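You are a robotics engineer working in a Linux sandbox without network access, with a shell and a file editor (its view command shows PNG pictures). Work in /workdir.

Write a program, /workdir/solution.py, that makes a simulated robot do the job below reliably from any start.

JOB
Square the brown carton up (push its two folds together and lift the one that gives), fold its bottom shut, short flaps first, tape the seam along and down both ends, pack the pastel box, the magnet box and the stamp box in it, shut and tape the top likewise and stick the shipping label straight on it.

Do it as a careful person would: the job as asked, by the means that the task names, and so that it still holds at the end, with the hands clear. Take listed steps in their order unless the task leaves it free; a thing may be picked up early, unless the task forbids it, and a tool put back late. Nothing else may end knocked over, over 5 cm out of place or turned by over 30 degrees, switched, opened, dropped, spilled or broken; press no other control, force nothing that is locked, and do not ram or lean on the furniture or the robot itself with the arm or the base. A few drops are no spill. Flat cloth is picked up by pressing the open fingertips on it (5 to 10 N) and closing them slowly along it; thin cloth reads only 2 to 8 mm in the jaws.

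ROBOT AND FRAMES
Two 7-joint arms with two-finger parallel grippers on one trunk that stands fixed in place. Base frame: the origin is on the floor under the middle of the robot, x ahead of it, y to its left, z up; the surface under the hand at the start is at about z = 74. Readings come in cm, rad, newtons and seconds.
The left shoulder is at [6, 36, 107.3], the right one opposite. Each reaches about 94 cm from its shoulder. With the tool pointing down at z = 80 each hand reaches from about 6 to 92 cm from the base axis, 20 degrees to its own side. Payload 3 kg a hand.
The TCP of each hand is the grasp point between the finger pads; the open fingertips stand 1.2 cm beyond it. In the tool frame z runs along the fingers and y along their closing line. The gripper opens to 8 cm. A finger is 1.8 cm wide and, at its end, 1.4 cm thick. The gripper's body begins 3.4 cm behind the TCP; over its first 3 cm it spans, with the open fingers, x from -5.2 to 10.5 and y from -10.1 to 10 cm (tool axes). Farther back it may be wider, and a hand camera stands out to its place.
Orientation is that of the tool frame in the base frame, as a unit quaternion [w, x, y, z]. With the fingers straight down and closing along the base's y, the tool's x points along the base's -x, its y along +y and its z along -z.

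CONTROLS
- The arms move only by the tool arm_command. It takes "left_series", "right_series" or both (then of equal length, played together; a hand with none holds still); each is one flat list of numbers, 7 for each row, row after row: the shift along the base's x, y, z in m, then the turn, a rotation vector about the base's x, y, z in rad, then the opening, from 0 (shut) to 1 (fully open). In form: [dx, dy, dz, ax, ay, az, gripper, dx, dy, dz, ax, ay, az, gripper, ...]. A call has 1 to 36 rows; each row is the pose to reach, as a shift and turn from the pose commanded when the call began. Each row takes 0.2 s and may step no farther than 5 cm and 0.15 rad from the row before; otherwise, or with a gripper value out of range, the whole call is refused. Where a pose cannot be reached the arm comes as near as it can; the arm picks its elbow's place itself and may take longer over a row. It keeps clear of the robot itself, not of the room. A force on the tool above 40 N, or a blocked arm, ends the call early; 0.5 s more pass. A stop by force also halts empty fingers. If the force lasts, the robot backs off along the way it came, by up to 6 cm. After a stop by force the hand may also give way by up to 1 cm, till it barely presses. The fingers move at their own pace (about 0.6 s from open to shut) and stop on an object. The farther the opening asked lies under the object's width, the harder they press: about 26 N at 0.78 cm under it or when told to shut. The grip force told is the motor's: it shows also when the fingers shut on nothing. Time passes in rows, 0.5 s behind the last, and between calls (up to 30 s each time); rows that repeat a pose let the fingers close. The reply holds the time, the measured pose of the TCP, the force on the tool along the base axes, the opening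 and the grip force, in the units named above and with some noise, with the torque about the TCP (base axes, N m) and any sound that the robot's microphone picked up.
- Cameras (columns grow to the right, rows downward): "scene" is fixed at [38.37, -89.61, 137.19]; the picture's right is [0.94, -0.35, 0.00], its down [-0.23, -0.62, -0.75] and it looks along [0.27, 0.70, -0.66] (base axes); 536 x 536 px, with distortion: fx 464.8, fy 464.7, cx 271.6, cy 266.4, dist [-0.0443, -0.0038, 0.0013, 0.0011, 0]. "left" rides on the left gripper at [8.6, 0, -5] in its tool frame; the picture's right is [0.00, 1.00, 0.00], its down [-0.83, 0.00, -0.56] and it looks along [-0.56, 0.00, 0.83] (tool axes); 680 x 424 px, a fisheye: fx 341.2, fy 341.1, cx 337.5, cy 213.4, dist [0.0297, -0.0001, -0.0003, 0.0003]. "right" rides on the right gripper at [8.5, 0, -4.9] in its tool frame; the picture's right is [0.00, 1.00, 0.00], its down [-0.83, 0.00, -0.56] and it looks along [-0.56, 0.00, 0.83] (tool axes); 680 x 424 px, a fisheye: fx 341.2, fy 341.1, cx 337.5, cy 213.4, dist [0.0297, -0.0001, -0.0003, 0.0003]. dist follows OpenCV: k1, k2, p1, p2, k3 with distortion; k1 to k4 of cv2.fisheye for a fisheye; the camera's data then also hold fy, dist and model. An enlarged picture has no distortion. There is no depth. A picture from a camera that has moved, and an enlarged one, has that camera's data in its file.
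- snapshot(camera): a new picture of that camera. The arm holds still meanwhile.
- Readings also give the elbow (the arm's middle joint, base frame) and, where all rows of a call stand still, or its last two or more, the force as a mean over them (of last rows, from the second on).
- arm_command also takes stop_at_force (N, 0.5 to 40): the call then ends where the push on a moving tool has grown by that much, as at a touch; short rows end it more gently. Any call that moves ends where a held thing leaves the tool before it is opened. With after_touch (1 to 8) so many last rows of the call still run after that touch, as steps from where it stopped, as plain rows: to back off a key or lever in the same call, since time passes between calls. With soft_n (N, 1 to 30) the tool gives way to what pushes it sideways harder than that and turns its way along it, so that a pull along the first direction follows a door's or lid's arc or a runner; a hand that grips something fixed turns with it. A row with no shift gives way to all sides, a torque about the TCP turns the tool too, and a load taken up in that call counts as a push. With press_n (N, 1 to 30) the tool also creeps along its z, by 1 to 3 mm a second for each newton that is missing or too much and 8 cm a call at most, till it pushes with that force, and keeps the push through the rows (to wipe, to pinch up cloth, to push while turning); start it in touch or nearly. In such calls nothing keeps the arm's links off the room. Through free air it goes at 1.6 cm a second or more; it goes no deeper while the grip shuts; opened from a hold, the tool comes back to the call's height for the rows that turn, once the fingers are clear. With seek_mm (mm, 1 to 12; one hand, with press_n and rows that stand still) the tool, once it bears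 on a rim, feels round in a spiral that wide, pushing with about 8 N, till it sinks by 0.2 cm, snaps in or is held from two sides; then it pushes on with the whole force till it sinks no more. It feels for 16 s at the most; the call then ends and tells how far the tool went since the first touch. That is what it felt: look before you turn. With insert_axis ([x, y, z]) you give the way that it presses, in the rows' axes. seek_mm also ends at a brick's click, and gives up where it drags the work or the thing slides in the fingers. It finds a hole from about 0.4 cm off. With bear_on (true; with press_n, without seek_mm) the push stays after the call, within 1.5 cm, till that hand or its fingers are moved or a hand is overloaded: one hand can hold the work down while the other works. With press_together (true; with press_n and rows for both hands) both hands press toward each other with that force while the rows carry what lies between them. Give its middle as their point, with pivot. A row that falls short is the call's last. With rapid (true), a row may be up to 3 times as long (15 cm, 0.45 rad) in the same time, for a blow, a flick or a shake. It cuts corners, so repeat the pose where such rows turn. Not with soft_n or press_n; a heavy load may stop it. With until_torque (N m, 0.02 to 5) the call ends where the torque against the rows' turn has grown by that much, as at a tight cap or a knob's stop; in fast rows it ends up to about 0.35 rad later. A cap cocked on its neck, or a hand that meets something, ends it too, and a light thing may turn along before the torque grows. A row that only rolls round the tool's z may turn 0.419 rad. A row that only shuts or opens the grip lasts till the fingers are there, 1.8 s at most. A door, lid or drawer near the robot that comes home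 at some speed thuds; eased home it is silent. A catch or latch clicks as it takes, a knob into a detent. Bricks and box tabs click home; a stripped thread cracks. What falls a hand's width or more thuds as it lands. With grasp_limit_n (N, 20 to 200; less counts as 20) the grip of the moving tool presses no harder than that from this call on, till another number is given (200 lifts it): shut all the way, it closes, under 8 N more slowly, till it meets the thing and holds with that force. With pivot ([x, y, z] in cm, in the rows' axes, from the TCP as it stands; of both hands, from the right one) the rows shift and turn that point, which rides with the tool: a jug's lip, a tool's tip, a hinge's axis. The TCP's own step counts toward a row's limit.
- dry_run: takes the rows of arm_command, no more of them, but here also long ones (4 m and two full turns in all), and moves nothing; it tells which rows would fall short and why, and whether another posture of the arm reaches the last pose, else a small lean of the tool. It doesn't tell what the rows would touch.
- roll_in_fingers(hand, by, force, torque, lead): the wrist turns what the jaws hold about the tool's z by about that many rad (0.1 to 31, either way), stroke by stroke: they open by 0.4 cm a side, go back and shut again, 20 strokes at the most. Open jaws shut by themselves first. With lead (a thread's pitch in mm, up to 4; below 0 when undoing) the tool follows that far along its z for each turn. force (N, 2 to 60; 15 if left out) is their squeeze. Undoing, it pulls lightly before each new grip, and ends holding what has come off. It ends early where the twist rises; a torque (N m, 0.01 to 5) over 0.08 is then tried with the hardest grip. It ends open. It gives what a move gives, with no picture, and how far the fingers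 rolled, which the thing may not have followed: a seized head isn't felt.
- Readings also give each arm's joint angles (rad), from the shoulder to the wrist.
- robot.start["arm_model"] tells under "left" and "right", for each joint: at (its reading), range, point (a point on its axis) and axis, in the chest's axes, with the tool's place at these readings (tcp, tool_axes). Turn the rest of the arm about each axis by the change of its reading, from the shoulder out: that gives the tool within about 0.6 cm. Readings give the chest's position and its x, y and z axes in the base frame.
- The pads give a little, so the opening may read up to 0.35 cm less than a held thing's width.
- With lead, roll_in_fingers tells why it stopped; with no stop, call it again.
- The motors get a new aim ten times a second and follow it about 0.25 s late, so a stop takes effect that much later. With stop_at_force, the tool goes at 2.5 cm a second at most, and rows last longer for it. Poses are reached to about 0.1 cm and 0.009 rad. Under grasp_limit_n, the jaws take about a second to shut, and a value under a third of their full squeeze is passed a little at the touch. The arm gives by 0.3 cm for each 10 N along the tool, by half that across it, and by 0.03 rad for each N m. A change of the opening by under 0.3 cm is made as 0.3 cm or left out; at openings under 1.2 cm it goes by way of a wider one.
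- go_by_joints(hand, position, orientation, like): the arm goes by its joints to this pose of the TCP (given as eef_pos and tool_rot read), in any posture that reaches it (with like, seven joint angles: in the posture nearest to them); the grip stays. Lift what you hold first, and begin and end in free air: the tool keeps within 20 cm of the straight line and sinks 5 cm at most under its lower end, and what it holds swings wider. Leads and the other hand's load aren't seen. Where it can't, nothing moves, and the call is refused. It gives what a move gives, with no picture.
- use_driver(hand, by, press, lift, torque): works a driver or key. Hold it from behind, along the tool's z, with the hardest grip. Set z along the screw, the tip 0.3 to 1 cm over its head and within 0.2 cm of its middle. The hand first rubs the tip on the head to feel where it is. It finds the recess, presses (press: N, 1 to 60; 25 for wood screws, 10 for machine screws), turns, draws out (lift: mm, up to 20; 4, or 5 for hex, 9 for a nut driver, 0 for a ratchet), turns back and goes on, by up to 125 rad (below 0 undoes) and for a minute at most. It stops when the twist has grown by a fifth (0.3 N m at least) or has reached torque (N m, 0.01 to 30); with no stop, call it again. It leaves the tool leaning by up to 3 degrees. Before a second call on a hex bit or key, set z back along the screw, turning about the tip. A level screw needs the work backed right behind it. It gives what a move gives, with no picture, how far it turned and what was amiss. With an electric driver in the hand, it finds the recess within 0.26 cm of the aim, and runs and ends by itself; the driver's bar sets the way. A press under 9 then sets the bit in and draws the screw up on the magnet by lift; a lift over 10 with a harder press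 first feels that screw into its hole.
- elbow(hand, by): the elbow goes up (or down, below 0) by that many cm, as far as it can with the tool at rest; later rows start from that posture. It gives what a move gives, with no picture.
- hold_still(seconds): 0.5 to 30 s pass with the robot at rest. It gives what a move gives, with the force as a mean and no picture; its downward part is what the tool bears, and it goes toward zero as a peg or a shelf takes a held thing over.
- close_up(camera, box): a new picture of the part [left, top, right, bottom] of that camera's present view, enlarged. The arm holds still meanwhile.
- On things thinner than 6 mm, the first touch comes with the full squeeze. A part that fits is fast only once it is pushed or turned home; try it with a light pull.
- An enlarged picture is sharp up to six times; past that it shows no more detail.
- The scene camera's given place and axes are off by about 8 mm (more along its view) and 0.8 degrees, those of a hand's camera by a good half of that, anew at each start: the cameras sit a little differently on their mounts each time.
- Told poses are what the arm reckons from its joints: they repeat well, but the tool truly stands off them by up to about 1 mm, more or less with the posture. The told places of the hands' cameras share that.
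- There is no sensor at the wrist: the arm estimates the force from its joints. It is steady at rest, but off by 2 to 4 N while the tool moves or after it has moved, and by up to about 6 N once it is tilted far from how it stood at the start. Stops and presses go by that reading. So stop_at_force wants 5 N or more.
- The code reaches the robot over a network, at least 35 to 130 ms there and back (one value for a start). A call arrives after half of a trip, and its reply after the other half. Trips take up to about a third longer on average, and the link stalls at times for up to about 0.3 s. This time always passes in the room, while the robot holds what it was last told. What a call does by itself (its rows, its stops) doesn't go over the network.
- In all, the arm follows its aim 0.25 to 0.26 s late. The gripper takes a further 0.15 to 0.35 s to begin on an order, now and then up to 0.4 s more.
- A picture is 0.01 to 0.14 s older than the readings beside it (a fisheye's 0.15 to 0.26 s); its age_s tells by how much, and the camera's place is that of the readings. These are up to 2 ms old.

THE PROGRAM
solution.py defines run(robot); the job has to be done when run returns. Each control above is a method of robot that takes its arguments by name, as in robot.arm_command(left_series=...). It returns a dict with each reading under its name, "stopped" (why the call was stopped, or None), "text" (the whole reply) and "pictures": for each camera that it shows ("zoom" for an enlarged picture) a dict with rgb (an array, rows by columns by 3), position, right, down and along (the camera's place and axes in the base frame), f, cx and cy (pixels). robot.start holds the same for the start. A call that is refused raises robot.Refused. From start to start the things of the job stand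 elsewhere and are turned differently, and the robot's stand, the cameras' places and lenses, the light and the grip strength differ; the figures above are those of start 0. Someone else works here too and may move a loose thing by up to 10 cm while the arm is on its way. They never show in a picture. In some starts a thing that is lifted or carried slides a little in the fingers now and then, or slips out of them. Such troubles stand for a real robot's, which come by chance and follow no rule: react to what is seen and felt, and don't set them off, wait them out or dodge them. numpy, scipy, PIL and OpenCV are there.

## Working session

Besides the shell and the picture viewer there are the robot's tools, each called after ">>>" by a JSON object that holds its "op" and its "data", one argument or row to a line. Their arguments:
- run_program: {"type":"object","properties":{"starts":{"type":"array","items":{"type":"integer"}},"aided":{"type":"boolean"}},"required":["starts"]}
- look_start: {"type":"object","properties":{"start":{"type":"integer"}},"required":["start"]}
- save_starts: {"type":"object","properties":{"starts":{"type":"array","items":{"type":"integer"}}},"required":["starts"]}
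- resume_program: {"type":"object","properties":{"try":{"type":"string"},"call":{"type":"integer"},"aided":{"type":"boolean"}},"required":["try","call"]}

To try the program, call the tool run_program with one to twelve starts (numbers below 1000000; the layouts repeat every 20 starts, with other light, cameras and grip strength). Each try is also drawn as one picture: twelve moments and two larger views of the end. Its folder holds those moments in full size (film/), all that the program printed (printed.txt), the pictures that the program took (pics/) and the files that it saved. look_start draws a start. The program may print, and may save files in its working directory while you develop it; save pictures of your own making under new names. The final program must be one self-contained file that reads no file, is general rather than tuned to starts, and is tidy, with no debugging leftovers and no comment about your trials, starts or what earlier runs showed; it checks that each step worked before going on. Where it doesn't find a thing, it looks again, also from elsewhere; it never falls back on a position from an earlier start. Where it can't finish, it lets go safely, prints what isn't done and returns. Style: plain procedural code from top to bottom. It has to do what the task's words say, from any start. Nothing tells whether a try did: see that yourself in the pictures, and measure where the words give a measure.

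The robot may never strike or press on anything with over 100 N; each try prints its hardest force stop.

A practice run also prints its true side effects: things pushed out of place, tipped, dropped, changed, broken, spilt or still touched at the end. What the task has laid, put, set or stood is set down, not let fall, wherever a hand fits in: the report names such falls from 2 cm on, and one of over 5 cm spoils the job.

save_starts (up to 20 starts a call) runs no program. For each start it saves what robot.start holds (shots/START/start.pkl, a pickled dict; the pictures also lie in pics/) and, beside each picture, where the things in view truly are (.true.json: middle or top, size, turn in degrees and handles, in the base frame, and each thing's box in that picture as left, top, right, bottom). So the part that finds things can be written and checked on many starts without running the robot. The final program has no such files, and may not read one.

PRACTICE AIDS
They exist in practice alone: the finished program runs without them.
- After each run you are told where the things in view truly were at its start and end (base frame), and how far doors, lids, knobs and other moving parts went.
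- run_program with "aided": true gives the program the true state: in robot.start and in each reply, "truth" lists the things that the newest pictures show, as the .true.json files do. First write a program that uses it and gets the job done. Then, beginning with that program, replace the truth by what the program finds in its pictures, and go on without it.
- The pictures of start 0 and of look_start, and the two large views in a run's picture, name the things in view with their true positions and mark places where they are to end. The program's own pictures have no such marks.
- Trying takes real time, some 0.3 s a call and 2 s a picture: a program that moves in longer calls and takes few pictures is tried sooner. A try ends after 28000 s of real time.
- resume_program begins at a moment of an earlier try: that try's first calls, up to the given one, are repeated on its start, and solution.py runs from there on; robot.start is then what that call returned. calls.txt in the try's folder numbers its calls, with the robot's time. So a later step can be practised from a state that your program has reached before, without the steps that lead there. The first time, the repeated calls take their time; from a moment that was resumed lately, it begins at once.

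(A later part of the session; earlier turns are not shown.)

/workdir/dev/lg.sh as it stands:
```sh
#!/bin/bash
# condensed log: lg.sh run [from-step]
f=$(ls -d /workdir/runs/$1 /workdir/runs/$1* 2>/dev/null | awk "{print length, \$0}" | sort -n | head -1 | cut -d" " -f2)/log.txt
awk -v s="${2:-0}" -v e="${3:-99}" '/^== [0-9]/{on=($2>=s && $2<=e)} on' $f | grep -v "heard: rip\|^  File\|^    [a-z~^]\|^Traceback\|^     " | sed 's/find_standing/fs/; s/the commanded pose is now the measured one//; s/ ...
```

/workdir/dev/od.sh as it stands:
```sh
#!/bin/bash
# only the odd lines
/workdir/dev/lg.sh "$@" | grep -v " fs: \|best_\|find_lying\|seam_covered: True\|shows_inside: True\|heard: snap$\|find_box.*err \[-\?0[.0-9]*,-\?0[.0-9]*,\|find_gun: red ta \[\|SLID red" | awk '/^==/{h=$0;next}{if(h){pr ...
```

```bash
cd /workdir; W=210 dev/od.sh 095_start207 7 8; echo; W=210 dev/od.sh 095_start202 7 8 | tail -50
```

```text
== 7 open_top at call 286 t=467
   #317 MOVED pastel box [63.5,4.8,75.3]>[62.6,7.4,75.3] yaw -12>-12 tilt 0
  #327 find_box: pastel [65.9,6.9,-9] err [3.4,-0.6,3] z75.3 tilt0
== 8 pack at call 355 t=588
  #361 find_box: pastel [64.6,7,168.5] err [2.1,-0.5,0.5] z75.3 tilt0
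   #365 arm_co L[64.6,7,79.8]F[-1,-2,-1]w3.8 stopped in row 3 (left hand): the held thing left the tool; 
  #382 find_box: pastel [65.1,6.8,-10.2] err [2.5,-0.6,0.8] z75.3 tilt0
  #398 find_box: pastel [65,6.9,-10.5] err [2.4,-0.5,0.5] z75.3 tilt0
  #414 find_box: pastel [64.9,6.9,-10] err [2.3,-0.5,1] z75.3 tilt0
  #430 find_box: pastel [65,6.8,-10.2] err [2.4,-0.6,0.8] z75.3 tilt0
  #446 find_box: pastel [65,6.9,-11] err [2.4,-0.5,0] z75.3 tilt0
  #462 find_box: pastel [64.9,6.8,-10] err [2.3,-0.6,1] z75.3 tilt0
  #478 find_box: pastel [65,6.9,-10] err [2.4,-0.5,1] z75.3 tilt0
FAILED at call 487 pack <run_path>.Failed: the pastel box could not be packed raise Failed('the %s could not be packed' % name)
<run_path>.Failed: the pastel box could not be packed


== 7 open_top at call 271 t=448
   #279 arm_co L[51.3,-15.2,100.8]F[-2,-1,0]w8.0R[71.7,-27.1,96.8]F[0,1,1]w8 right hand OOR: row 1 (row 1: the arm is stretched; short by 4 cm and 0 rad)
   #300 MOVED pastel box [56.4,0.9,75.3]>[64.4,3.7,75.3] yaw -178>-171 tilt 0
   #315 MOVED stamp box [80.7,-0.2,75.8]>[78,0.6,75.8] yaw 51>51 tilt 0
== 8 pack at call 353 t=585
   #370 SLID pastel box [-0.4,-0,1.4]>[-0.6,-0,1.8] yaw -30 tilt 0
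   #412 arm_co L[78.3,0.6,78.6]F[-2,0,-1]w6.6 the left forearm leant on something, up to 27 N
   #413 arm_co L[78.3,0.6,78.7]F[0,0,2]w4.4 the left forearm leant on something, up to 29 N
   #414 arm_co L[77.9,0.5,80.8]F[0,0,-2]w4.4 the left forearm leant on something, up to 19 N
  #442 shows_inside: False
   #459 MOVED pastel box [61.9,-20.8,75.7]>[61.9,-21.2,75.7] yaw -30>-31 tilt 0
   #459 arm_co L[78.1,0.4,78.5]F[-1,1,1]w6.6 the left forearm leant on something, up to 25 N
   #460 arm_co L[78,0.4,78.6]F[-2,2,7]w4.4 the left forearm leant on something, up to 24 N
   #461 arm_co L[77.7,0.4,80.7]F[0,0,-1]w4.4 the left forearm leant on something, up to 12 N
  #489 shows_inside: False
   #506 arm_co L[77.9,0.3,78.4]F[0,-1,1]w6.6 the left forearm leant on something, up to 22 N
   #507 MOVED pastel box [61.9,-21.2,75.7]>[61.9,-21.6,75.7] yaw -31>-31 tilt 0
   #507 arm_co L[77.8,0.3,78.3]F[1,0,0]w4.5 the left forearm leant on something, up to 22 N
   #508 MOVED magnet box [61.9,-21.3,78.6]>[61.9,-21.7,78.6] yaw -31>-31 tilt 0
   #508 arm_co L[77.6,0.3,80.6]F[-1,-1,-1]w4.5 the left forearm leant on something, up to 20 N
  #536 shows_inside: False
   #553 arm_co L[77.8,0.3,78.4]F[-1,0,0]w6.5 the left forearm leant on something, up to 21 N
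   #554 arm_co L[77.8,0.2,78.4]F[-1,0,2]w4.5 the left forearm leant on something, up to 21 N
   #555 arm_co L[77.6,0.2,80.8]F[0,0,-2]w4.5 the left forearm leant on something, up to 15 N
  #583 shows_inside: False
   #600 arm_co L[77.8,0.2,78.4]F[-1,-2,1]w6.5 the left forearm leant on something, up to 18 N
   #601 arm_co L[77.8,0.2,78.4]F[0,0,6]w4.5 the left forearm leant on something, up to 18 N
   #602 arm_co L[77.5,0.3,80.8]F[-1,-2,-1]w4.5 the left forearm leant on something, up to 4 N
   #623 arm_co L[77.4,0.5,101.8]F[-1,-1,0]w5.7 left hand OOR: row 1 (row 1: the arm is stretched; short by 1.1 cm and 0 rad)
  #630 shows_inside: False
   #647 MOVED pastel box [61.9,-21.6,75.7]>[61.9,-22,75.6] yaw -31>-32 tilt 0
   #647 arm_co L[77.8,0.4,78.4]F[-1,0,0]w6.6 the left forearm leant on something, up to 19 N
   #648 arm_co L[77.8,0.3,78.3]F[-1,0,2]w4.5 the left forearm leant on something, up to 19 N
   #649 arm_co L[77.6,0.3,80.7]F[-1,0,-2]w4.5 the left forearm leant on something, up to 15 N
  #677 shows_inside: False
   #694 arm_co L[77.7,0.2,78.3]F[-1,0,0]w6.6 the left forearm leant on something, up to 16 N
   #695 arm_co L[77.7,0.2,78.3]F[3,0,9]w4.5 the left forearm leant on something, up to 18 N
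   #713 arm_co L[77.6,0.2,78.3]F[-2,0,5]w4.5 the left forearm leant on something, up to 15 N
   #714 arm_co L[77.6,0.2,78.3]F[-1,0,0]w5.7 the left forearm leant on something, up to 14 N
  #723 shows_inside: False
   #740 MOVED pastel box [61.9,-22,75.6]>[62.1,-22.4,75.6] yaw -32>-33 tilt 0
   #740 arm_co L[77.8,0,78.3]F[-2,-2,0]w6.5 the left forearm leant on something, up to 18 N
   #741 arm_co L[77.8,0.1,78.4]F[-2,-2,0]w4.5 the left forearm leant on something, up to 19 N
   #742 arm_co L[77.5,0.1,80.7]F[-1,-1,-1]w4.5 the left forearm leant on something, up to 19 N
   #763 arm_co L[77.4,0.1,102]F[0,-1,2]w5.7 left hand OOR: row 1 (row 1: the arm is stretched; short by 0.9 cm and 0 rad)
  #771 shows_inside: False
FAILED at call 779 pack <run_path>.Failed: the stamp box could not be packed raise Failed('the %s could not be packed' % name)
<run_path>.Failed: the stamp box could not be packed
```

```bash
cd /workdir; W=260 dev/od.sh 095_start200 9 10; grep -n "REFUSED" runs/095_start200/log.txt | cut -c1-220 | tail; echo; W=220 dev/lg.sh 095_start211 8 9
```

```text
== 10 tape_top at call 519 t=845
   #522 REFUSED go_by_joints it found no way there; nothing moved
   #523 REFUSED go_by_joints it found no way there; nothing moved
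   #529 REFUSED go_by_joints it found no way there; nothing moved
   #529 arm_co L[42.5,-20.4,109]F[0,4,-2]w8 left hand OOR: row 17 (row 17: the arm would meet the other arm; short by 1.6 cm and 0.017 rad)
FAILED at call 529 tape_top>seal>slide_carton>approach>hover <run_path>.Failed: the hands did not get over their work raise Failed('the hands did not get over their work')
    B, S['flaps'] = slide_carton(lambda B: taping_burden(B, top), 18, top, S['flaps'], walls)
<run_path>.Failed: the hands did not get over their work

92:   #360 REFUSED go_by_joints it found no way there; nothing moved
93:   #360 REFUSED go_by_joints it found no way there; nothing moved
122:   #522 REFUSED go_by_joints it found no way there; nothing moved
123:   #523 REFUSED go_by_joints it found no way there; nothing moved
124:   #529 REFUSED go_by_joints it found no way there; nothing moved

== 8 pack at call 386 t=658
  #391 find_box: pastel [34.7,15,107.2] err [-0,0,0.2] z75.3 tilt0
  #397 fs: [50.1,-18,52.1][90,-71,-70,-15,-20] fill 0.99 err [0.1,0.1,1.4] b:90,?,?,93 t:-70,-70,-16,-16 th88,
   #401 SLID pastel box [-0.4,0,1.4]>[-0.5,0,1.8] yaw 142 tilt 0
  #410 find_box: pastel [50.5,-18.2,139.8] err [0.1,0,-2.2] z75.7 tilt0
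  #410 fs: [50.1,-18.2,52.2][90,-70,-68,-24,-17] fill 0.84 err [0.1,-0.1,1.5] b:?,?,92,93 t:-70,-70,-16,-16 th88,
  #410 shows_inside: True
  #415 find_box: magnet [44.2,8.7,65.5] err [0,-0,0.5] z75.6 tilt0
  #421 fs: [50.2,-18.2,51.7][90,-68,-68,-15,-19] fill 0.87 err [0.2,-0.1,1] b:90,90,?,93 t:-70,-70,-16,-16 th88,
  #435 find_box: magnet [50.4,-18,136] err [-0.1,0.4,-6] z78.6 tilt0
  #435 fs: [50.1,-18.1,52][90,-70,-67,-16,-18] fill 0.81 err [0.1,-0,1.3] b:?,?,92,93 t:-70,-70,-16,-16 th88,
  #435 shows_inside: True
  #441 find_box: stamp  [67.4,10,18.5] err [-0,0.1,-1.5] z75.8 tilt0
  #447 fs: [50.1,-18.1,52][90,-70,-70,-18,-19] fill 0.84 err [0.1,-0,1.3] b:90,90,?,93 t:-70,-70,-16,-16 th88,
   #451 SLID stamp box [-0.5,-0.1,1.9]>[-0.5,-0,2.4] yaw 142 tilt 0
   #453 SLID stamp box [-0.5,-0,2.4]>[-0.7,0,2.8] yaw 142 tilt 0
   #454 MOVED stamp box [54.1,-13.5,96.1]>[53.9,-13.4,76.5] yaw 142>142 tilt 0
   #454 arm_co L[54.2,-13.5,91.7]F[-1,0,0]w2 heard: thud | stopped in row 4 (left hand): the held thing left the tool; 
  #465 find_box: stamp  [53.9,-14.5,146] err [0,-1.1,4] z76.5 tilt0
  #465 fs: [50.1,-18.1,51.8][90,-69,-68,-16,-17] fill 0.75 err [0.1,-0,1.1] b:?,?,92,90 t:-70,-70,-16,-16 th88,
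  #465 shows_inside: True
== 9 fold_top at call 465 t=794
   #472 MOVED pastel box [50.4,-18.3,75.7]>[50.7,-17.9,75.7] yaw 142>142 tilt 0
   #472 MOVED magnet box [50.5,-18.4,78.6]>[50.8,-18,78.6] yaw 142>142 tilt 0
   #472 MOVED stamp box [53.9,-13.4,76.5]>[54.3,-13,76.5] yaw 142>141 tilt 0
  #483 fs: [50.5,-17.7,50.8][90,-70,-68,90,90] fill 0.87 err [0.2,-0.1,0.9] b:?,?,92,90 t:-70,-70,102,81 th88,
   #489 MOVED pastel box [50.7,-17.9,75.7]>[49.7,-17.1,75.7] yaw 142>142 tilt 0
   #489 MOVED magnet box [50.8,-18,78.6]>[49.8,-17.2,78.6] yaw 142>142 tilt 0
   #489 MOVED stamp box [54.3,-13,76.5]>[53.2,-12.2,76.5] yaw 141>142 tilt 0
   #489 arm_co L[45,-13.4,90.7]F[-3,2,3]w8.0R[56.2,-22.5,90.8]F[1,-3,2]w8 stopped in row 17 (left hand): the force on the tool passed its limit at 46 N 
  #497 fs: [49.2,-16.6,50.6][90,10,-22,90,90] fill 0.88 err [0,0.2,0.3] b:?,?,92,90 t:7,-20,101,81 th88,
   #504 MOVED pastel box [49.7,-17.1,75.7]>[48.4,-16.1,75.7] yaw 142>142 tilt 0
   #504 MOVED magnet box [49.8,-17.2,78.6]>[48.5,-16.2,78.6] yaw 142>142 tilt 0
   #504 MOVED stamp box [53.2,-12.2,76.5]>[52,-11.2,76.5] yaw 142>141 tilt 0
   #504 arm_co L[43.8,-12.2,90.7]F[-4,4,3]w8.0R[54.9,-21.3,90.7]F[3,-3,2]w8 stopped in row 13 (left hand): the force on the tool passed its limit at 46 N 
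  #512 fs: [47.9,-15.8,51.1][90,8,-19,90,90] fill 0.89 err [0,-0.1,0.8] b:?,?,92,90 t:7,-18,101,81 th88,
   #519 MOVED pastel box [48.4,-16.1,75.7]>[47.2,-15.2,75.7] yaw 142>143 tilt 0
   #519 MOVED magnet box [48.5,-16.2,78.6]>[47.3,-15.4,78.6] yaw 142>143 tilt 0
   #519 MOVED stamp box [52,-11.2,76.5]>[50.7,-10.3,76.5] yaw 141>142 tilt 0
   #519 arm_co L[42.4,-11.5,90.8]F[-5,4,4]w8.0R[53.7,-20.6,90.7]F[2,-4,2]w8 stopped in row 13 (left hand): the force on the tool passed its limit at 56 N 
  #527 fs: [46.8,-14.9,51.6][90,8,-17,90,90] fill 0.89 err [0.1,-0,0.5] b:?,?,92,90 t:7,-17,101,81 th88,
FAILED at call 527 fold_top <run_path>.Failed: the long flaps did not stay folded raise Failed('the long flaps did not stay folded')
<run_path>.Failed: the long flaps did not stay folded
```

```bash
cd /workdir; wc -l src/*.py; cat src/f_steps.py
```

```text
  286 src/a_base.py
  249 src/b_see.py
  213 src/c_find.py
   77 src/d_clear.py
  315 src/e_ways.py
  705 src/f_steps.py
   16 src/z_run.py
 1861 total


# ---------------------------------------------------------------- steps that recur

HIGH = TABLE + 35           # a height at which the hands pass over everything
CARRYING = TABLE + 25       # and one at which a box or the tape gun does
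ALL_ROUND = [down(yaw) @ rot(Y, lean) for yaw in range(0, 360, 45) for lean in (-20, 0, 20)]


def part(ways, first, last=None):
    return {hand: points[first:last] for hand, points in ways.items()}


def play(ways, doing, **options):
    need(move(ways, **options), 'a hand was stopped while ' + doing)


def overhead(hand, way, height=HIGH):
    """A way point raised to a height, and drawn toward the shoulder as far as the reach demands."""
    p, R = V(*way[0][:2], max(way[0][2], height)), way[1]
    inward = unit((SHOULDER * V(1, dict(SIDES)[hand], 1) - p) * V(1, 1, 0))
    p = min((p + inward * d for d in range(0, 13, 2)), key=lambda q: max(posture(hand, q, R)[0], 2.5))
    return (p,) + tuple(way[1:])


def rise(*hands):
    low = {h: [raised(aim(h), 4), overhead(h, aim(h))] for h in hands if aim(h)[0][2] < HIGH - 4}
    if low:
        move(low)


def hover(ways, height=HIGH):
    """Brings the hands over their first way points, high above the work and well apart."""
    rise(*ways)
    first = {hand: points[0] for hand, points in ways.items()}
    across = (first['left'][0] - first['right'][0]) * V(1, 1, 0) if len(first) == 2 else Y * 99
    apart = unit(across) * max(0, 17 - np.linalg.norm(across) / 2)
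    goal = {h: overhead(h, (first[h][0] + s * apart, *first[h][1:]), height) for h, s in SIDES if h in first}
    order = sorted(goal, key=lambda h: -np.linalg.norm(goal[h][0] - pos(HANDS[h == 'left'])))
    for last_try in (False, False, True):
        for hand, s in SIDES:
            if last_try and aim(hand)[0][2] > HIGH - 4:
                fly(hand, (V(40, s * 45, HIGH), down(0)))
        if all([fly(hand, goal[hand], first[hand], last_try) for hand in order]):
            return
    raise Failed('the hands did not get over their work')


def approach(ways):
    """Brings the hands to their first way points from above; tells whether they got there untouched."""
    hover(ways)
    move({h: [overhead(h, points[0]), raised(points[0], 4)] for h, points in ways.items()})
    return move(part(ways, 0, 1), stop_at_force=12)


def carry(hand, p, R, height=CARRYING):
    """Takes what a hand holds over the work to above a pose, turning it the way round that the wrist allows."""
    start, held = aim(hand)
    q = posture(hand, *overhead(hand, (p, R), height))[1]
    roll = 0 if q is None else dict(SIDES)[hand] * np.degrees(q[6] - S['read'][hand + '_joint angles'][6])
    turn = roll + wrap(azimuth(R[:, 1]) - azimuth(held[:, 1]) - roll)
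    steps = np.linspace(0, 1, 1 + int(max(abs(turn) / 20, np.linalg.norm((p - start)[:2]) / 6)))
    path = [(start + (p - start) * t * V(1, 1, 0), rot(Z, turn * t) @ held) for t in steps] + [(p, R)]
    if go(hand, overhead(hand, path[0], TABLE + 13), *[overhead(hand, way, height) for way in path], step=3, turn=7):
        return True
    if width(hand) < 1.5:
        return False
    rise(hand)
    return fly(hand, overhead(hand, (p, R)), (p, R)) and go(hand, overhead(hand, (p, R), height), step=3)


def look_from_home():
    """Pictures of the carton from both sides. A box that they show in another place is booked there."""
    hover(home_ways(*S['carton'][:2]))
    pictures = [snap(hand) for hand in HANDS]
    for name, (place, _) in S['boxes'].items():
        found = find_box(pictures, name)
        if found and np.hypot(*(found[0] - place)[:2]) > 1.5:
            S['boxes'][name] = found
    return pictures


def look_around(yaw, tilt, x, z):
    """A picture from each hand, over its own half of the table."""
    hover(pair(lambda s: [(V(x, s * 24 - 18, z), rot(Z, s * yaw) @ rot(Y, tilt) @ down(0), 8)]), z)
    return [snap(hand) for hand in HANDS]


def search(find, what, pictures=()):
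    """Looks for a thing, from one further place after another until it is found."""
    found = find(pictures) if pictures else None
    for view in ((0, 20, 50, 118), (0, 25, 60, 114), (0, 10, 42, 114), (40, 15, 52, 114)):
        if found is None:
            pictures = list(pictures[-2:]) + look_around(*view)
            found = find(pictures)
    need(found is not None, what + ' was not found')
    return found


def look_at_carton(top, flaps, angle=None):
    """Books where the standing carton is; returns its frame, the angle of its walls and its flaps."""
    def find(pictures):
        q, fill = find_standing(pictures, S['carton'], top, flaps, angle)
        return q if fill > 0.45 else None

    S['pictures'] = look_from_home()
    q = search(find, 'the standing carton', S['pictures'])
    S['carton'] = q[:3]
    return site(*q[:3]), q[3], q[4:]


def press_to(hand, newtons):
    for _ in range(4):
        missing = newtons - force(hand)[2]
        if missing > 3:
            shift(hand, -Z * min(0.4, missing * 0.025))


def drag_path(start, goal, burden_at):
    """A curve between two places on the table that keeps a thing clear of the others."""
    def path(bow):
        return [start + (goal - start) * t + V(*bow, 0) * 4 * t * (1 - t) for t in np.linspace(0, 1, 9)]
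    return path(climb(lambda bow: -sum(burden_at(site(*q)) for q in path(bow)) - 0.05 * bow @ bow, (0, 0), V(3, 3), 3)[0])


def drag(path, blocks, height, grips, opening, newtons, hands=HANDS):
    """Presses the fingertips on a thing and takes it along a path, side by side if there is room.

    The grips to choose from are rotations in the thing's frame.
    """
    def way(place, up):
        return tips_at(site(*place), Z * (height + up), R, opening)

    choices, course = [], (path[-1] - path[0])[:2]
    for hand in hands:
        for R in grips:
            in_file = (way(path[4], 0)[1][:2, 1] @ course) ** 2 / (course @ course + 0.1)
            choices.append((burden({hand: [way(place, 0) for place in path[::4]]}, blocks, 1.2) + 2 * in_file, hand, R))
    _, hand, R = min(choices, key=lambda choice: choice[0])
    if approach({hand: [way(path[0], 0.8)]}):
        go(hand, way(path[0], -0.1), step=0.3)
        press_to(hand, newtons + 1)
        up = to_base(aim(hand), Z * TIP)[2] - TABLE - height
        go(hand, *[way(place, up) for place in path[1:]], step=1.2, turn=4)
    shift(hand, Z * 6)


def slide_carton(burden_at, yaw, top, flaps, walls):
    """Slides the carton between both hands to where the next step is easy, and returns its frame."""
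    B = site(*S['carton'])
    for _ in range(3):
        path = [site(*place) for place in best_slide(burden_at, S['carton'], yaw, walls)]
        if approach(pair(lambda s: [wall_way(B, s, *walls, 1.8)])):
            move(pair(lambda s: [wall_way(B, s, *walls, -0.3)]), step=0.6)
            if move(pair(lambda s: [wall_way(A, s, *walls, -0.3) for A in path[1:]]), step=1.2, turn=5):
                B = path[-1]
        S['carton'] = V(*(pos('left') + pos('right'))[:2] / 2, azimuth(pos('left') - pos('right')) - 90)
        move(pair(lambda s: [wall_way(site(*S['carton']), s, walls[0] + up, walls[1], 2.5) for up in (0, 8)]))
        B, _, flaps = look_at_carton(top, flaps)
        if burden_at(B) < burden_at(path[-1]) + 3 and abs(wrap(S['carton'][2] - plan_of(path[-1])[2])) < 8:
            return B, flaps
    raise Failed('the carton could not be slid to its place')


# ---------------------------------------------------------------- the job

def survey():
    rise(*HANDS)
    pictures = [p for view in ((0, 20, 50, 118), (50, 10, 50, 110), (-90, 10, 50, 108)) for p in look_around(*view)]
    learn_cast(pictures)
    calibrate(pictures)
    S['table'] = find_table(pictures)
    S['card'] = search(find_card, 'the instruction card', pictures)
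    S['gun'] = S['gun rest'] = search(lambda seen: find_gun(seen, False), 'the tape gun', pictures)
    S['label'] = search(find_label, 'the label', pictures)
    S['boxes'] = {name: search(lambda seen: find_box(seen, name), 'the ' + name, pictures) for name in BOXES}
    S['carton'] = search(find_flat, 'the flat carton', pictures)


def look_at_lying():
    def find(pictures):
        q, fill = find_lying(pictures, S['carton'])
        return q if fill > 0.6 else None

    q = search(find, 'the lying carton', look_from_home())
    S['carton'] = q[:3]
    return site(*q[:3]), q[3]


def open_carton():
    """Draws the flat carton clear of the other things, pushes its folds together and lifts one."""
    drags = 0
    for _ in range(8):
        F, angle = look_at_lying()
        if angle > 45:
            S['angle'] = angle
            return
        goal = best_place(opening_burden, S['carton'], 0)
        if drags < 4 and opening_burden(F) > opening_burden(site(*goal)) + 1.5:
            drags += 1
            path = drag_path(S['carton'], goal, lambda B: room_burden(B, FLAT, (1,), 10))
            drag(path, obstacles(), 1.25, (down(90), down(-90)), 8, 10)
            S['carton'] = goal
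            continue
        ways = fold_ways(F, angle)
        if approach(ways):
            move(part(ways, 1), step=1.0)
        move({h: [(aim(h)[0] + F[1] @ V(0, out, 0.5),), (aim(h)[0] + F[1] @ V(0, 2 * out, 8),)]
              for h, out in zip(HANDS, (0, -1.2))}, step=2)
    raise Failed('the flat carton did not open')


def stand_up():
    """Stands the opened carton on its top flaps, and opens it anew if it gets away."""
    for _ in range(3):
        F = site(*S['carton'])
        goal = best_place(lambda B: standing_burden(F, B), S['carton'], 80)
        ways = stand_up_ways(F, S['angle'], site(*goal))
        if approach(ways) and move(part(ways, 1, 3), step=2):
            grip('left', 0)
        stands = 0.15 < width('left') < 2 and move(part(ways, 3, -1), step=2.5, turn=6) and width('left') > 0.15
        if stands:
            go('left', ways['left'][-1], step=0.7)
        grip('left', 4)
        shift('left', -7 * aim('left')[1][:, 2])
        if stands:
            S['carton'] = goal
            return
        open_carton()
    raise Failed('the carton could not be stood up')


def square_up():
    """Bends the standing carton past square and back, and sets it down where its flaps are easy to fold."""
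    angle = 65
    for _ in range(6):
        B, angle, _ = look_at_carton(BOTTOM_UP, UPRIGHT, angle)
        start = S['carton']
        wall, goal = (1, best_place(folding_burden, start, 60)) if angle > 76 else (-1, start)
        if abs(angle - 90) < 6 and abs(goal[2] - start[2]) < 8 and folding_burden(B) < folding_burden(site(*goal)) + 1.5:
            return
        stages = [(site(*(start + (goal - start) * t)), angle) for t in np.linspace(0, 1, 6)]
        stages += [(site(*goal), a) for a in (*np.linspace(angle, 140, 8), *[140] * 8, *np.linspace(140, 90, 6))]
        if (approach(pair(lambda s: [pinch_way(B, s, wall, angle, back=4, opening=4)]))
                and move(pair(lambda s: [pinch_way(B, s, wall, angle, opening=4)]), stop_at_force=10)):
            move({h: [(None, None, 0)] for h in HANDS})
            if min(width(h) for h in HANDS) > 0.15:
                move(pair(lambda s: [pinch_way(A, s, wall, a, lift=0.5) for A, a in stages] + [pinch_way(site(*goal), s, wall, 90)]),
                     step=1.5, turn=5)
                S['carton'], angle = goal, 90
        move({h: [(None, None, 4)] for h in HANDS})
        move({h: [(aim(h)[0] - 5 * aim(h)[1][:, 2],)] for h in HANDS})
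    raise Failed('the carton did not stay square')


def crease(ways, seconds):
    """Bends flaps, holds them so that the folds set, and leaves them by the last three way points."""
    if approach(ways) and move(part(ways, 1, -3), step=1.5):
        wait(seconds)
        move(part(ways, -3), step=1.5)


def fold_short_flaps(top, flaps):
    B = site(*S['carton'])
    for _ in range(3):
        crease(short_flap_ways(B, top, max(0, -min(flaps[2:]))), 5)
        B, _, flaps = look_at_carton(top, (*flaps[:2], 90, 90))
        if min(flaps[2:]) > 50:
            return flaps
    raise Failed('the short flaps did not stay folded')


def fold_bottom():
    S['flaps'] = fold_short_flaps(BOTTOM_UP, UPRIGHT)


def hold_shut(B, top, flaps):
    """Shuts the long flaps with both hands and leaves the left one holding them down."""
    ways = shut_long_ways(B, top, np.clip(min(flaps[:2]), -5, 40))
    approach(ways)
    play(part(ways, 1), 'shutting the long flaps', step=1.5)
    press_to('right', 14)
    go('left', flap_way((to_base(B, X * 4.5), B[1]), 1, (7.67, top - 0.2), 45, 5, gap=3), hold_way(B, top, 3, 10))
    go('left', hold_way(B, top, 2.5, 4.5), hold_way(B, top, 0.8, 2), hold_way(B, top, 0, 0.6), step=1.2)
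    go('left', hold_way(B, top, 0, -0.3), step=0.5)
    press_to('left', 22)
    go('right', raised(aim('right'), 3), (aim('right')[0] + B[1] @ V(0, -10, 14),))


def check_gun():
    if width('right') < 1.5:
        raise Slipped('the tape gun slipped out of the fingers')


def lay_gun_flat(G, height):
    """Takes a standing tape gun by its roll and leans it over in its resting place, where it sinks onto its side plate."""
    if approach({'right': [way_in(G, V(HUB[0], 0, 9), down(0), 8)]}):
        grip('right', 0)
    if 4 < width('right') < 7:
        p, R, _ = way_in(site(*S['gun rest']), V(HUB[0], -1.5, 7.7), rot(X, -42) @ down(0))
        carry('right', p, R, height)
        go('right', (p + 2.5 * Z,), step=3)
        check_gun()
        go('right', (p,), step=0.5, stop_at_force=6)
        S['gun'] = S['gun rest']
    grip('right', 8)
    shift('right', -9 * aim('right')[1][:, 2], step=1)


def take_gun(top):
    """Takes the tape gun by its handle and lifts it over its resting place; first lays it flat and clear if need be."""
    blocks = obstacles('gun') + [(site(*S['carton']), (*-HALF, 0), (*HALF, top + 3))]
    for attempt in range(8):
        hover({'right': [way_in(site(*S['gun'][:3]), X * (-10 - 3 * (attempt % 3)), down(0), 5)]})
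        place = find_gun([snap('right')])
        if place is None:
            continue
        S['gun'], G = place, lying_gun(*place)
        back = V(*(S['gun rest'] - place)[:2], 0)
        height = CARRYING if np.linalg.norm(back) < 15 else HIGH
        if place[3] == STANDING:
            lay_gun_flat(G, height)
            continue
        way = gun_way(G, 5) if place[3] > 0 else turning_way(*place, 5)
        if np.linalg.norm(back) > 4 and burden({'right': [way]}, blocks, 1.5) > 1.5:
            back *= min(1, 12 / np.linalg.norm(back))
            hub = to_base(G, HUB)
            drag([V(*hub[:2], place[2]) + back * t for t in np.linspace(0, 1, 9)], blocks, hub[2] - TABLE, ALL_ROUND, 3.5, 9, ['right'])
            S['gun'] = place + V(*back, 0)
            continue
        go('right', raised(way, 12))
        if go('right', way, step=0.5, stop_at_force=8):
            grip('right', 0)
< truncated lines 343-349 >
...d not be taken')


def turn_gun():
    """Lets the gun hang from the left hand, which turns it about, and takes it back from its other face."""
    def right(back, opening=0):
        return way_in(air, V(0, -back, 49), sideways(-1, 90), opening)

    def left(up, yaw, opening=0):
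        return way_in(air, V(0, 0.3, 56.4 + up), down(yaw), opening)

    air, level = site(45, -6, -45), (V(54, -42, HIGH + 8), down(70))
    hover({'left': [left(6, 90, 5)]})
    go('right', level, right(8), right(0), step=3, turn=6)
    check_gun()
    go('left', left(0, 90, 5), step=2)
    grip('left', 0)
    if width('left') > 1.5:
        grip('right', 5)
        go('right', right(11, 5))
        go('left', left(0, 0), left(0, -90))
        go('right', right(0, 5), step=2)
        grip('right', 0)
    grip('left', 5)
    shift('left', Z * 6)
    go('right', right(8), level, step=3, turn=6)
    check_gun()
    carry('right', *turning_way(*S['gun rest'])[:2])


def return_gun():
    way = gun_way(site(*S['gun rest'])) if S['gun'][3] > 0 else turning_way(*S['gun rest'])
    go('right', raised(way, 22), raised(way, 2), step=3, turn=6)
    check_gun()
    go('right', raised(way, -0.6), step=0.5, stop_at_force=6)
    grip('right', 5)
    shift('right', Z * 10)
    S['gun'] = S['gun rest']


def roll(B, top, *stages, push=0.0, lead=0.0, step=0.8, turn=3.5):
    """Leads the roller through stages of its way; returns the moment on the hand, which a push toward +x raises.

    With a lead, the hand is turned that much ahead of the gun, which gives in a weak grip and pries the jaws apart.
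    """
    ways = [gun_way(gun_frame(B, top, *stage, push)) for stage in stages]
    go('right', *[(p, rot(B[1][:, 1], lead) @ R) for p, R, _ in ways], step=step, turn=turn)
    check_gun()
    return -V(*S['read']['right_wrist_torque']) @ B[1][:, 1]


def tape_far_wall(B, top, handle, free, firmness):
    """Presses the tape's end on, rolls it up the wall and lifts the roller over the ends of the flaps."""
    lead = 0.0
    for up, more in ((-5.3, 3.5), (-5.3, 3.5), (-5.3, 1), (-4.5, 1), (-3.5, 1), (-2.3, 1), (-0.8, 0)):
        if roll(B, top, (11.7, up, 5), lead=lead) - free < 1.05 * firmness:
            lead += more * firmness if width('right') > handle + 0.03 else 0.6
    roll(B, top, *TAPE_OVER)


def tape_seam(B, top, handle, weight):
    """Rolls along the seam with an even force, the left hand making way; returns the push that this needs."""
    push, askew = -1.7, np.clip(9 * (width('right') - handle), 0, 1.2)
    for x in (10.2 - askew, 8.5, 4, -4, -10.5):
        for _ in range(10):
            roll(B, top, (x, 1, 5), push=push)
            snagged = width('right') > handle + 0.25
            missing = -20 if snagged else 12 - (force('right')[2] - weight)
            if abs(missing) < 4:
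                break
            push = np.clip(push + np.clip(missing * 0.028, -0.5, 0.35), -2.5, 1)
        if x == 4:
            go('left', hold_way(B, top, 0, 4), steady_way(B, top, 5), steady_way(B, top, 0.7), step=2)
            go('left', steady_way(B, top, -0.4), step=0.5)
            press_to('left', 25)
    return push


def tape_near_wall(B, top, free, push, firmness):
    """Swings the gun round the edge, presses the roller against the wall, rolls down it and cuts the tape off."""
    free = max(free - 0.35, roll(B, top, *TAPE_ROUND, push=push))
    handle = width('right')
    for x in np.arange(-13.25, -11.4, 0.25):
        if free - roll(B, top, (x, -1.6, 58), push=push) > 0.55 * firmness or width('right') > handle + 0.14 * firmness:
            break
    roll(B, top, (x + 0.3, -5.2, 58), *TAPE_CUT[:2], push=push)
    roll(B, top, *TAPE_CUT[2:], push=push, step=2, turn=7)


def run_tape(B, top, firmness):
    """Tapes up the far end wall, along the seam and down the near end wall."""
    first = gun_way(gun_frame(B, top, *TAPE_NEAR[0]))
    go('right', (first[0] - B[1][:, 1] * 12, first[1]), step=2.5, turn=6)
    free = roll(B, top, *TAPE_NEAR, step=2.5, turn=6)
    handle, weight = width('right'), force('right')[2]
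    tape_far_wall(B, top, handle, free, firmness)
    tape_near_wall(B, top, free, tape_seam(B, top, handle, weight), firmness)
    shift('left', B[1] @ V(0, 8, 14))


def taped(B, top):
    """Whether the tape shows all along the seam and down both ends."""
    if not tape_shows(S['pictures'], B, [(x, 0, top) for x in np.arange(-9.5, 9.6, 1.9)]):
        return False
    hover(end_ways(B, top))
    move(end_ways(B, top))
    return all([tape_shows([snap(hand)], B, [(s * HALF[0], 0, top - d) for d in (1, 2, 3, 3.8)]) for hand, s in SIDES])


def fetch_gun(top):
    """Finds the tape gun where it has fallen and lays it back in its place, the right way up."""
    for _ in range(5):
        grip('right', 5)
        S['gun'] = search(find_gun, 'the tape gun')
        if np.all(np.abs(S['gun'] - S['gun rest']) < (2, 2, 10, 1)):
            return
        hover({'left': [(V(40, 50, HIGH), down(0), 8)]})
        try:
            take_gun(top)
            if S['gun'][3] < 0:
                turn_gun()
            return_gun()
        except Slipped:
            pass
    raise Failed('the tape gun could not be laid back')


def seal(top, walls):
    """Shuts the long flaps and tapes them, anew if the tape gun slips or the tape leaves a gap."""
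    firmness, place = 1.0, None
    for _ in range(6):
        if place is None or np.any(np.abs(S['carton'] - place) > (1.5, 1.5, 5)):
            B, S['flaps'] = slide_carton(lambda B: taping_burden(B, top), 18, top, S['flaps'], walls)
            place = S['carton']
        hold_shut(B, top, S['flaps'])
        laid = False
        try:
            take_gun(top)
            run_tape(B, top, firmness)
            laid, firmness = True, min(firmness + 0.15, 1.3)
            return_gun()
        except Slipped:
            fetch_gun(top)
        B, _, S['flaps'] = look_at_carton(top, SHUT)
        if laid and np.mean(S['flaps'][:2]) > 66 and taped(B, top):
            return
    raise Failed('the seam could not be taped')


def tape_bottom():
    seal(BOTTOM_UP, BOTTOM_WALLS)


def turn_over():
    B = slide_carton(tumbling_burden, -10, BOTTOM_UP, SHUT, BOTTOM_WALLS)[0]
    approach(tumble_ways(B, 0))
    for turned in (0, 90):
        ways = tumble_ways(B, turned)
        play(part(ways, 0, 1), 'reaching for the walls')
        play(part(ways, 1, 2), 'taking hold of the carton', step=0.6)
        play(part(ways, 2, -2), 'turning the carton over', step=2.5)
        play(part(ways, -2), 'setting the carton down', step=0.6)
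    move(pair(lambda s: [tumble_way(B, s, (-4, 8.9), 180, 4, 12, 45)]))
    S['flaps'] = look_at_carton(TOP_UP, UPRIGHT)[2]


def draw_box_clear(name, flaps):
    """Draws a box over the table if it is awkward to take where it lies; tells whether it did."""
    B, (start, size) = site(*S['carton']), S['boxes'][name]
    blocks, carton = obstacles(name) + carton_blocks(B, flaps), carton_blocks(B)

    def room(A):
        balls = outline_balls(A, size[:2] / 2, (1,))
        return (3 * crowding(balls, blocks, 1.2) + 3 * max(0.0, S['table'][0] + 1.5 - balls[:, 0].min()) ** 2
                + 3 * max(0.0, balls[:, 1].max() + 1.5 - S['table'][2]) ** 2)

    def ease(q):
        return -(box_grasp(name, q, carton)[0] + sum(room(site(*(start + (q - start) * t))) for t in (0.33, 0.67, 1))
                 + 0.01 * np.hypot(*(q - start)[:2]) ** 2 + 0.001 * (q[2] - start[2]) ** 2)

    here = box_grasp(name, start, carton)[0]
    if here < 2:
        return False
    tries = [start + V(r * cos(a), r * sin(a), 0) for r in (4, 9) for a in range(0, 360, 45)]
    goal = climb(ease, max(tries, key=ease), V(2, 2, 15), 2)[0]
    if box_grasp(name, goal, carton)[0] > here - 1:
        return False
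    drag(drag_path(start, goal, room), blocks, size[2], ALL_ROUND, 1.6, 7)
    S['boxes'][name] = goal, size
    return True


def look_for_box(name, pictures=()):
    S['boxes'][name] = search(lambda seen: find_box(seen, name), 'the ' + name, pictures)


def open_top():
    """Slides the carton to where it is packed, makes room about it and bends its flaps out of the way."""
    B, flaps = slide_carton(packing_burden, 60, TOP_UP, S['flaps'], OPEN_WALLS)
    S['caution'] = 1.7
    for name in 2 * list(BOXES):
        if box_grasp(name, S['boxes'][name][0], carton_blocks(B))[0] > 2:
            look_for_box(name)
            draw_box_clear(name, flaps)
    for _ in range(3):
        B, _, flaps = look_at_carton(TOP_UP, flaps)
        if max(flaps[:2]) < -45:
            S['flaps'] = flaps
            return
        crease(splay_long_ways(B), 2)
        crease(splay_short_ways(B), 0.5)
        flaps = SPLAYED
    raise Failed('the long flaps did not stay bent out')


def take_box(name):
    """Looks at a box from close by and lifts it; tells whether it is in the fingers."""
    place, size = S['boxes'][name]
    carton = carton_blocks(site(*S['carton']), S['flaps'])
    way = box_grasp(name, place, carton)[1]
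    hover({'left': [way[:2] + (8,)], 'right': home_ways(*(S['carton'][:2] - V(0, 5)))['right']})
    go('left', raised(way, 19)[:2])
    found = find_box([snap('left')], name, place)
    if found is None or np.hypot(*(found[0] - place)[:2]) > 2:
        return False
    S['boxes'][name] = found
    way = box_grasp(name, found[0], carton)[1]
    go('left', raised(way, 4))
    if go('left', way, stop_at_force=8):
        grip('left', 0)
        if np.abs(width('left') - size[1:] + 0.1).min() < 0.5 and shift('left', Z * 3, step=1):
            return True
    grip('left', way[2])
    S['caution'] += 0.5
    return False


def lower_box(p, R):
    """Lowers the left hand's box toward a pose till it rests."""
    go('left', (V(*p[:2], TABLE + 15.5), R), step=2.5)
    for _ in range(2):
        if width('left') > 2 and go('left', (p, R), step=1, stop_at_force=8):
            return


def put_box(name):
    """Sets the held box down in the carton, in its middle if there is room, or else where it was."""
    size, source = S['boxes'][name][1], raised(aim('left'), -3.2)
    highest = TABLE + 10.1 + width('left') - size[1] + 0.3
    place = find_standing([snap('right')], S['carton'], TOP_UP, S['flaps'])[0][:3]
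    if np.hypot(*(place - S['carton'])[:2]) > 0.8 or abs(place[2] - S['carton'][2]) > 3:
        S['carton'] = place
    for p, R in [packing_way(site(*S['carton']), x)[:2] for x in (0, 6, -6)] + [source]:
        if width('left') > 2 and carry('left', p, R):
            lower_box(p, R)
            if pos('left')[2] < highest:
                break
    need(width('left') < 2 or pos('left')[2] < highest, 'the %s could not be carried' % name)
    grip('left', width('left') + 1.2)
    go('left', (V(*aim('left')[0][:2], CARRYING),), step=2.5)


def pack():
    for name in BOXES:
        for _ in range(8):
            if not draw_box_clear(name, S['flaps']) and take_box(name):
                put_box(name)
                B, _, S['flaps'] = look_at_carton(TOP_UP, S['flaps'])
                if shows_inside(S['pictures'], B, name):
                    break
            look_for_box(name)
        else:
            raise Failed('the %s could not be packed' % name)
        del S['boxes'][name]
        S['caution'] = 1.7


def fold_top():
    flaps = fold_short_flaps(TOP_UP, S['flaps'])
    for _ in range(3):
        crease(raise_long_ways(site(*S['carton']), flaps), 3)
        flaps = look_at_carton(TOP_UP, (35, 35, 90, 90))[2]
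        if min(flaps[:2]) > 5:
            S['flaps'] = flaps
            return
    raise Failed('the long flaps did not stay folded')


def tape_top():
    seal(TOP_UP, TOP_WALLS)


def take_label(B):
    """Draws the label off its feeder with the left hand and brings it over the carton; returns the slew of the grip."""
    for attempt in range(4):
        L = site(*S['label'])
        hover({'left': [(to_base(L, X * -8), L[1] @ down(0), 8)], 'right': [(V(35, -58, HIGH), down(40), 8)]})
        S['label'] = search(find_label, 'the label', [snap('left')])
        L = site(*S['label'])
        slew = min(range(-24, 25, 4), key=lambda slew: burden(every(peel_ways(L, slew), (0, 1, 6)), []) + abs(slew) / (3 + 4 * attempt))
        ways = peel_ways(L, slew)
        if approach(ways) and move(part(ways, 1, 2), stop_at_force=8):
            for way in ways['left'][2:5]:
                go('left', way, step=0.15)
                grip('left', way[2])
            if move(part(ways, 5), step=0.9) and move(part(laying_ways(B, slew), 0, 1), step=2.5, turn=6):
                hover({'right': home_ways(*(B[0][:2] + V(12, -3)))['right']})
                if label_hangs(snap('right'), laying_ways(B)['left'][0]):
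                    return slew
        grip('left', 4)
        shift('left', -6 * aim('left')[1][:, 2])
    raise Failed('the label could not be taken')


def lay_label(B, slew):
    """Lays the label on the carton and draws the fingers off its glue; anew if it comes along with them."""
    ways = laying_ways(B, slew)
    for _ in range(4):
        play(part(ways, 1, 2), 'lowering the label', step=2.5)
        move(part(ways, 2, -3), step=0.5)
        move(part(ways, -3, -2), step=0.3)
        move(part(ways, -2), step=0.7)
        grip('left', 0)
        move(part(ways, 0, 1), step=2.5, turn=6)
        if not label_hangs(snap('right'), laying_ways(B)['left'][0]):
            return
    raise Failed('the label did not come off the finger')


def press_label(B, place):
    """Presses the label on with both fingertips, step by step along it."""
    x, y, _ = to_frame(B, V(*place[:2], 0))
    spots = [press_way(B, TOP_UP, x + along, y, 0, 90, 30, 3) for along in (4.3, 1.4, -1.4, -4.3)]
    hover({'left': spots})
    for way in spots:
        go('left', raised(way, 1.2), step=3)
        go('left', raised(way, -0.2), step=0.4)
        press_to('left', 12)
        go('left', raised(way, 1.2))


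def stick_label():
    B = slide_carton(labelling_burden, 0, TOP_UP, SHUT, TOP_WALLS)[0]
    lay_label(B, take_label(B))
    for pressed in (False, True):
        B = look_at_carton(TOP_UP, SHUT)[0]
        place = find_sheet(S['pictures'], *to_base(B, Y * LABEL_ASIDE)[:2], TOP_UP)
        need(place is not None and np.all(np.abs(to_frame(B, V(*place[:2], TABLE))[:2]) < HALF - 2), 'the label is not on the carton')
        if not pressed:
            press_label(B, place)
    need(abs(wrap(place[2] - S['carton'][2], 90)) < 8, 'the label is askew')


STEPS = [survey, open_carton, stand_up, square_up, fold_bottom, tape_bottom, turn_over, open_top, pack, fold_top, tape_top, stick_label]


def let_go():
    """Sets down what the hands still hold and takes them clear of the work."""
    if S['opening']['right'] == 0 and width('right') > 1.5:
        rise('right')
        return_gun()
    shut = [h for h in HANDS if S['opening'][h] == 0]
    if shut:
        move({h: [(V(*aim(h)[0][:2], TABLE + 2),)] for h in shut}, stop_at_force=8)
        move({h: [(None, None, 7)] for h in shut})
    rise(*HANDS)
```

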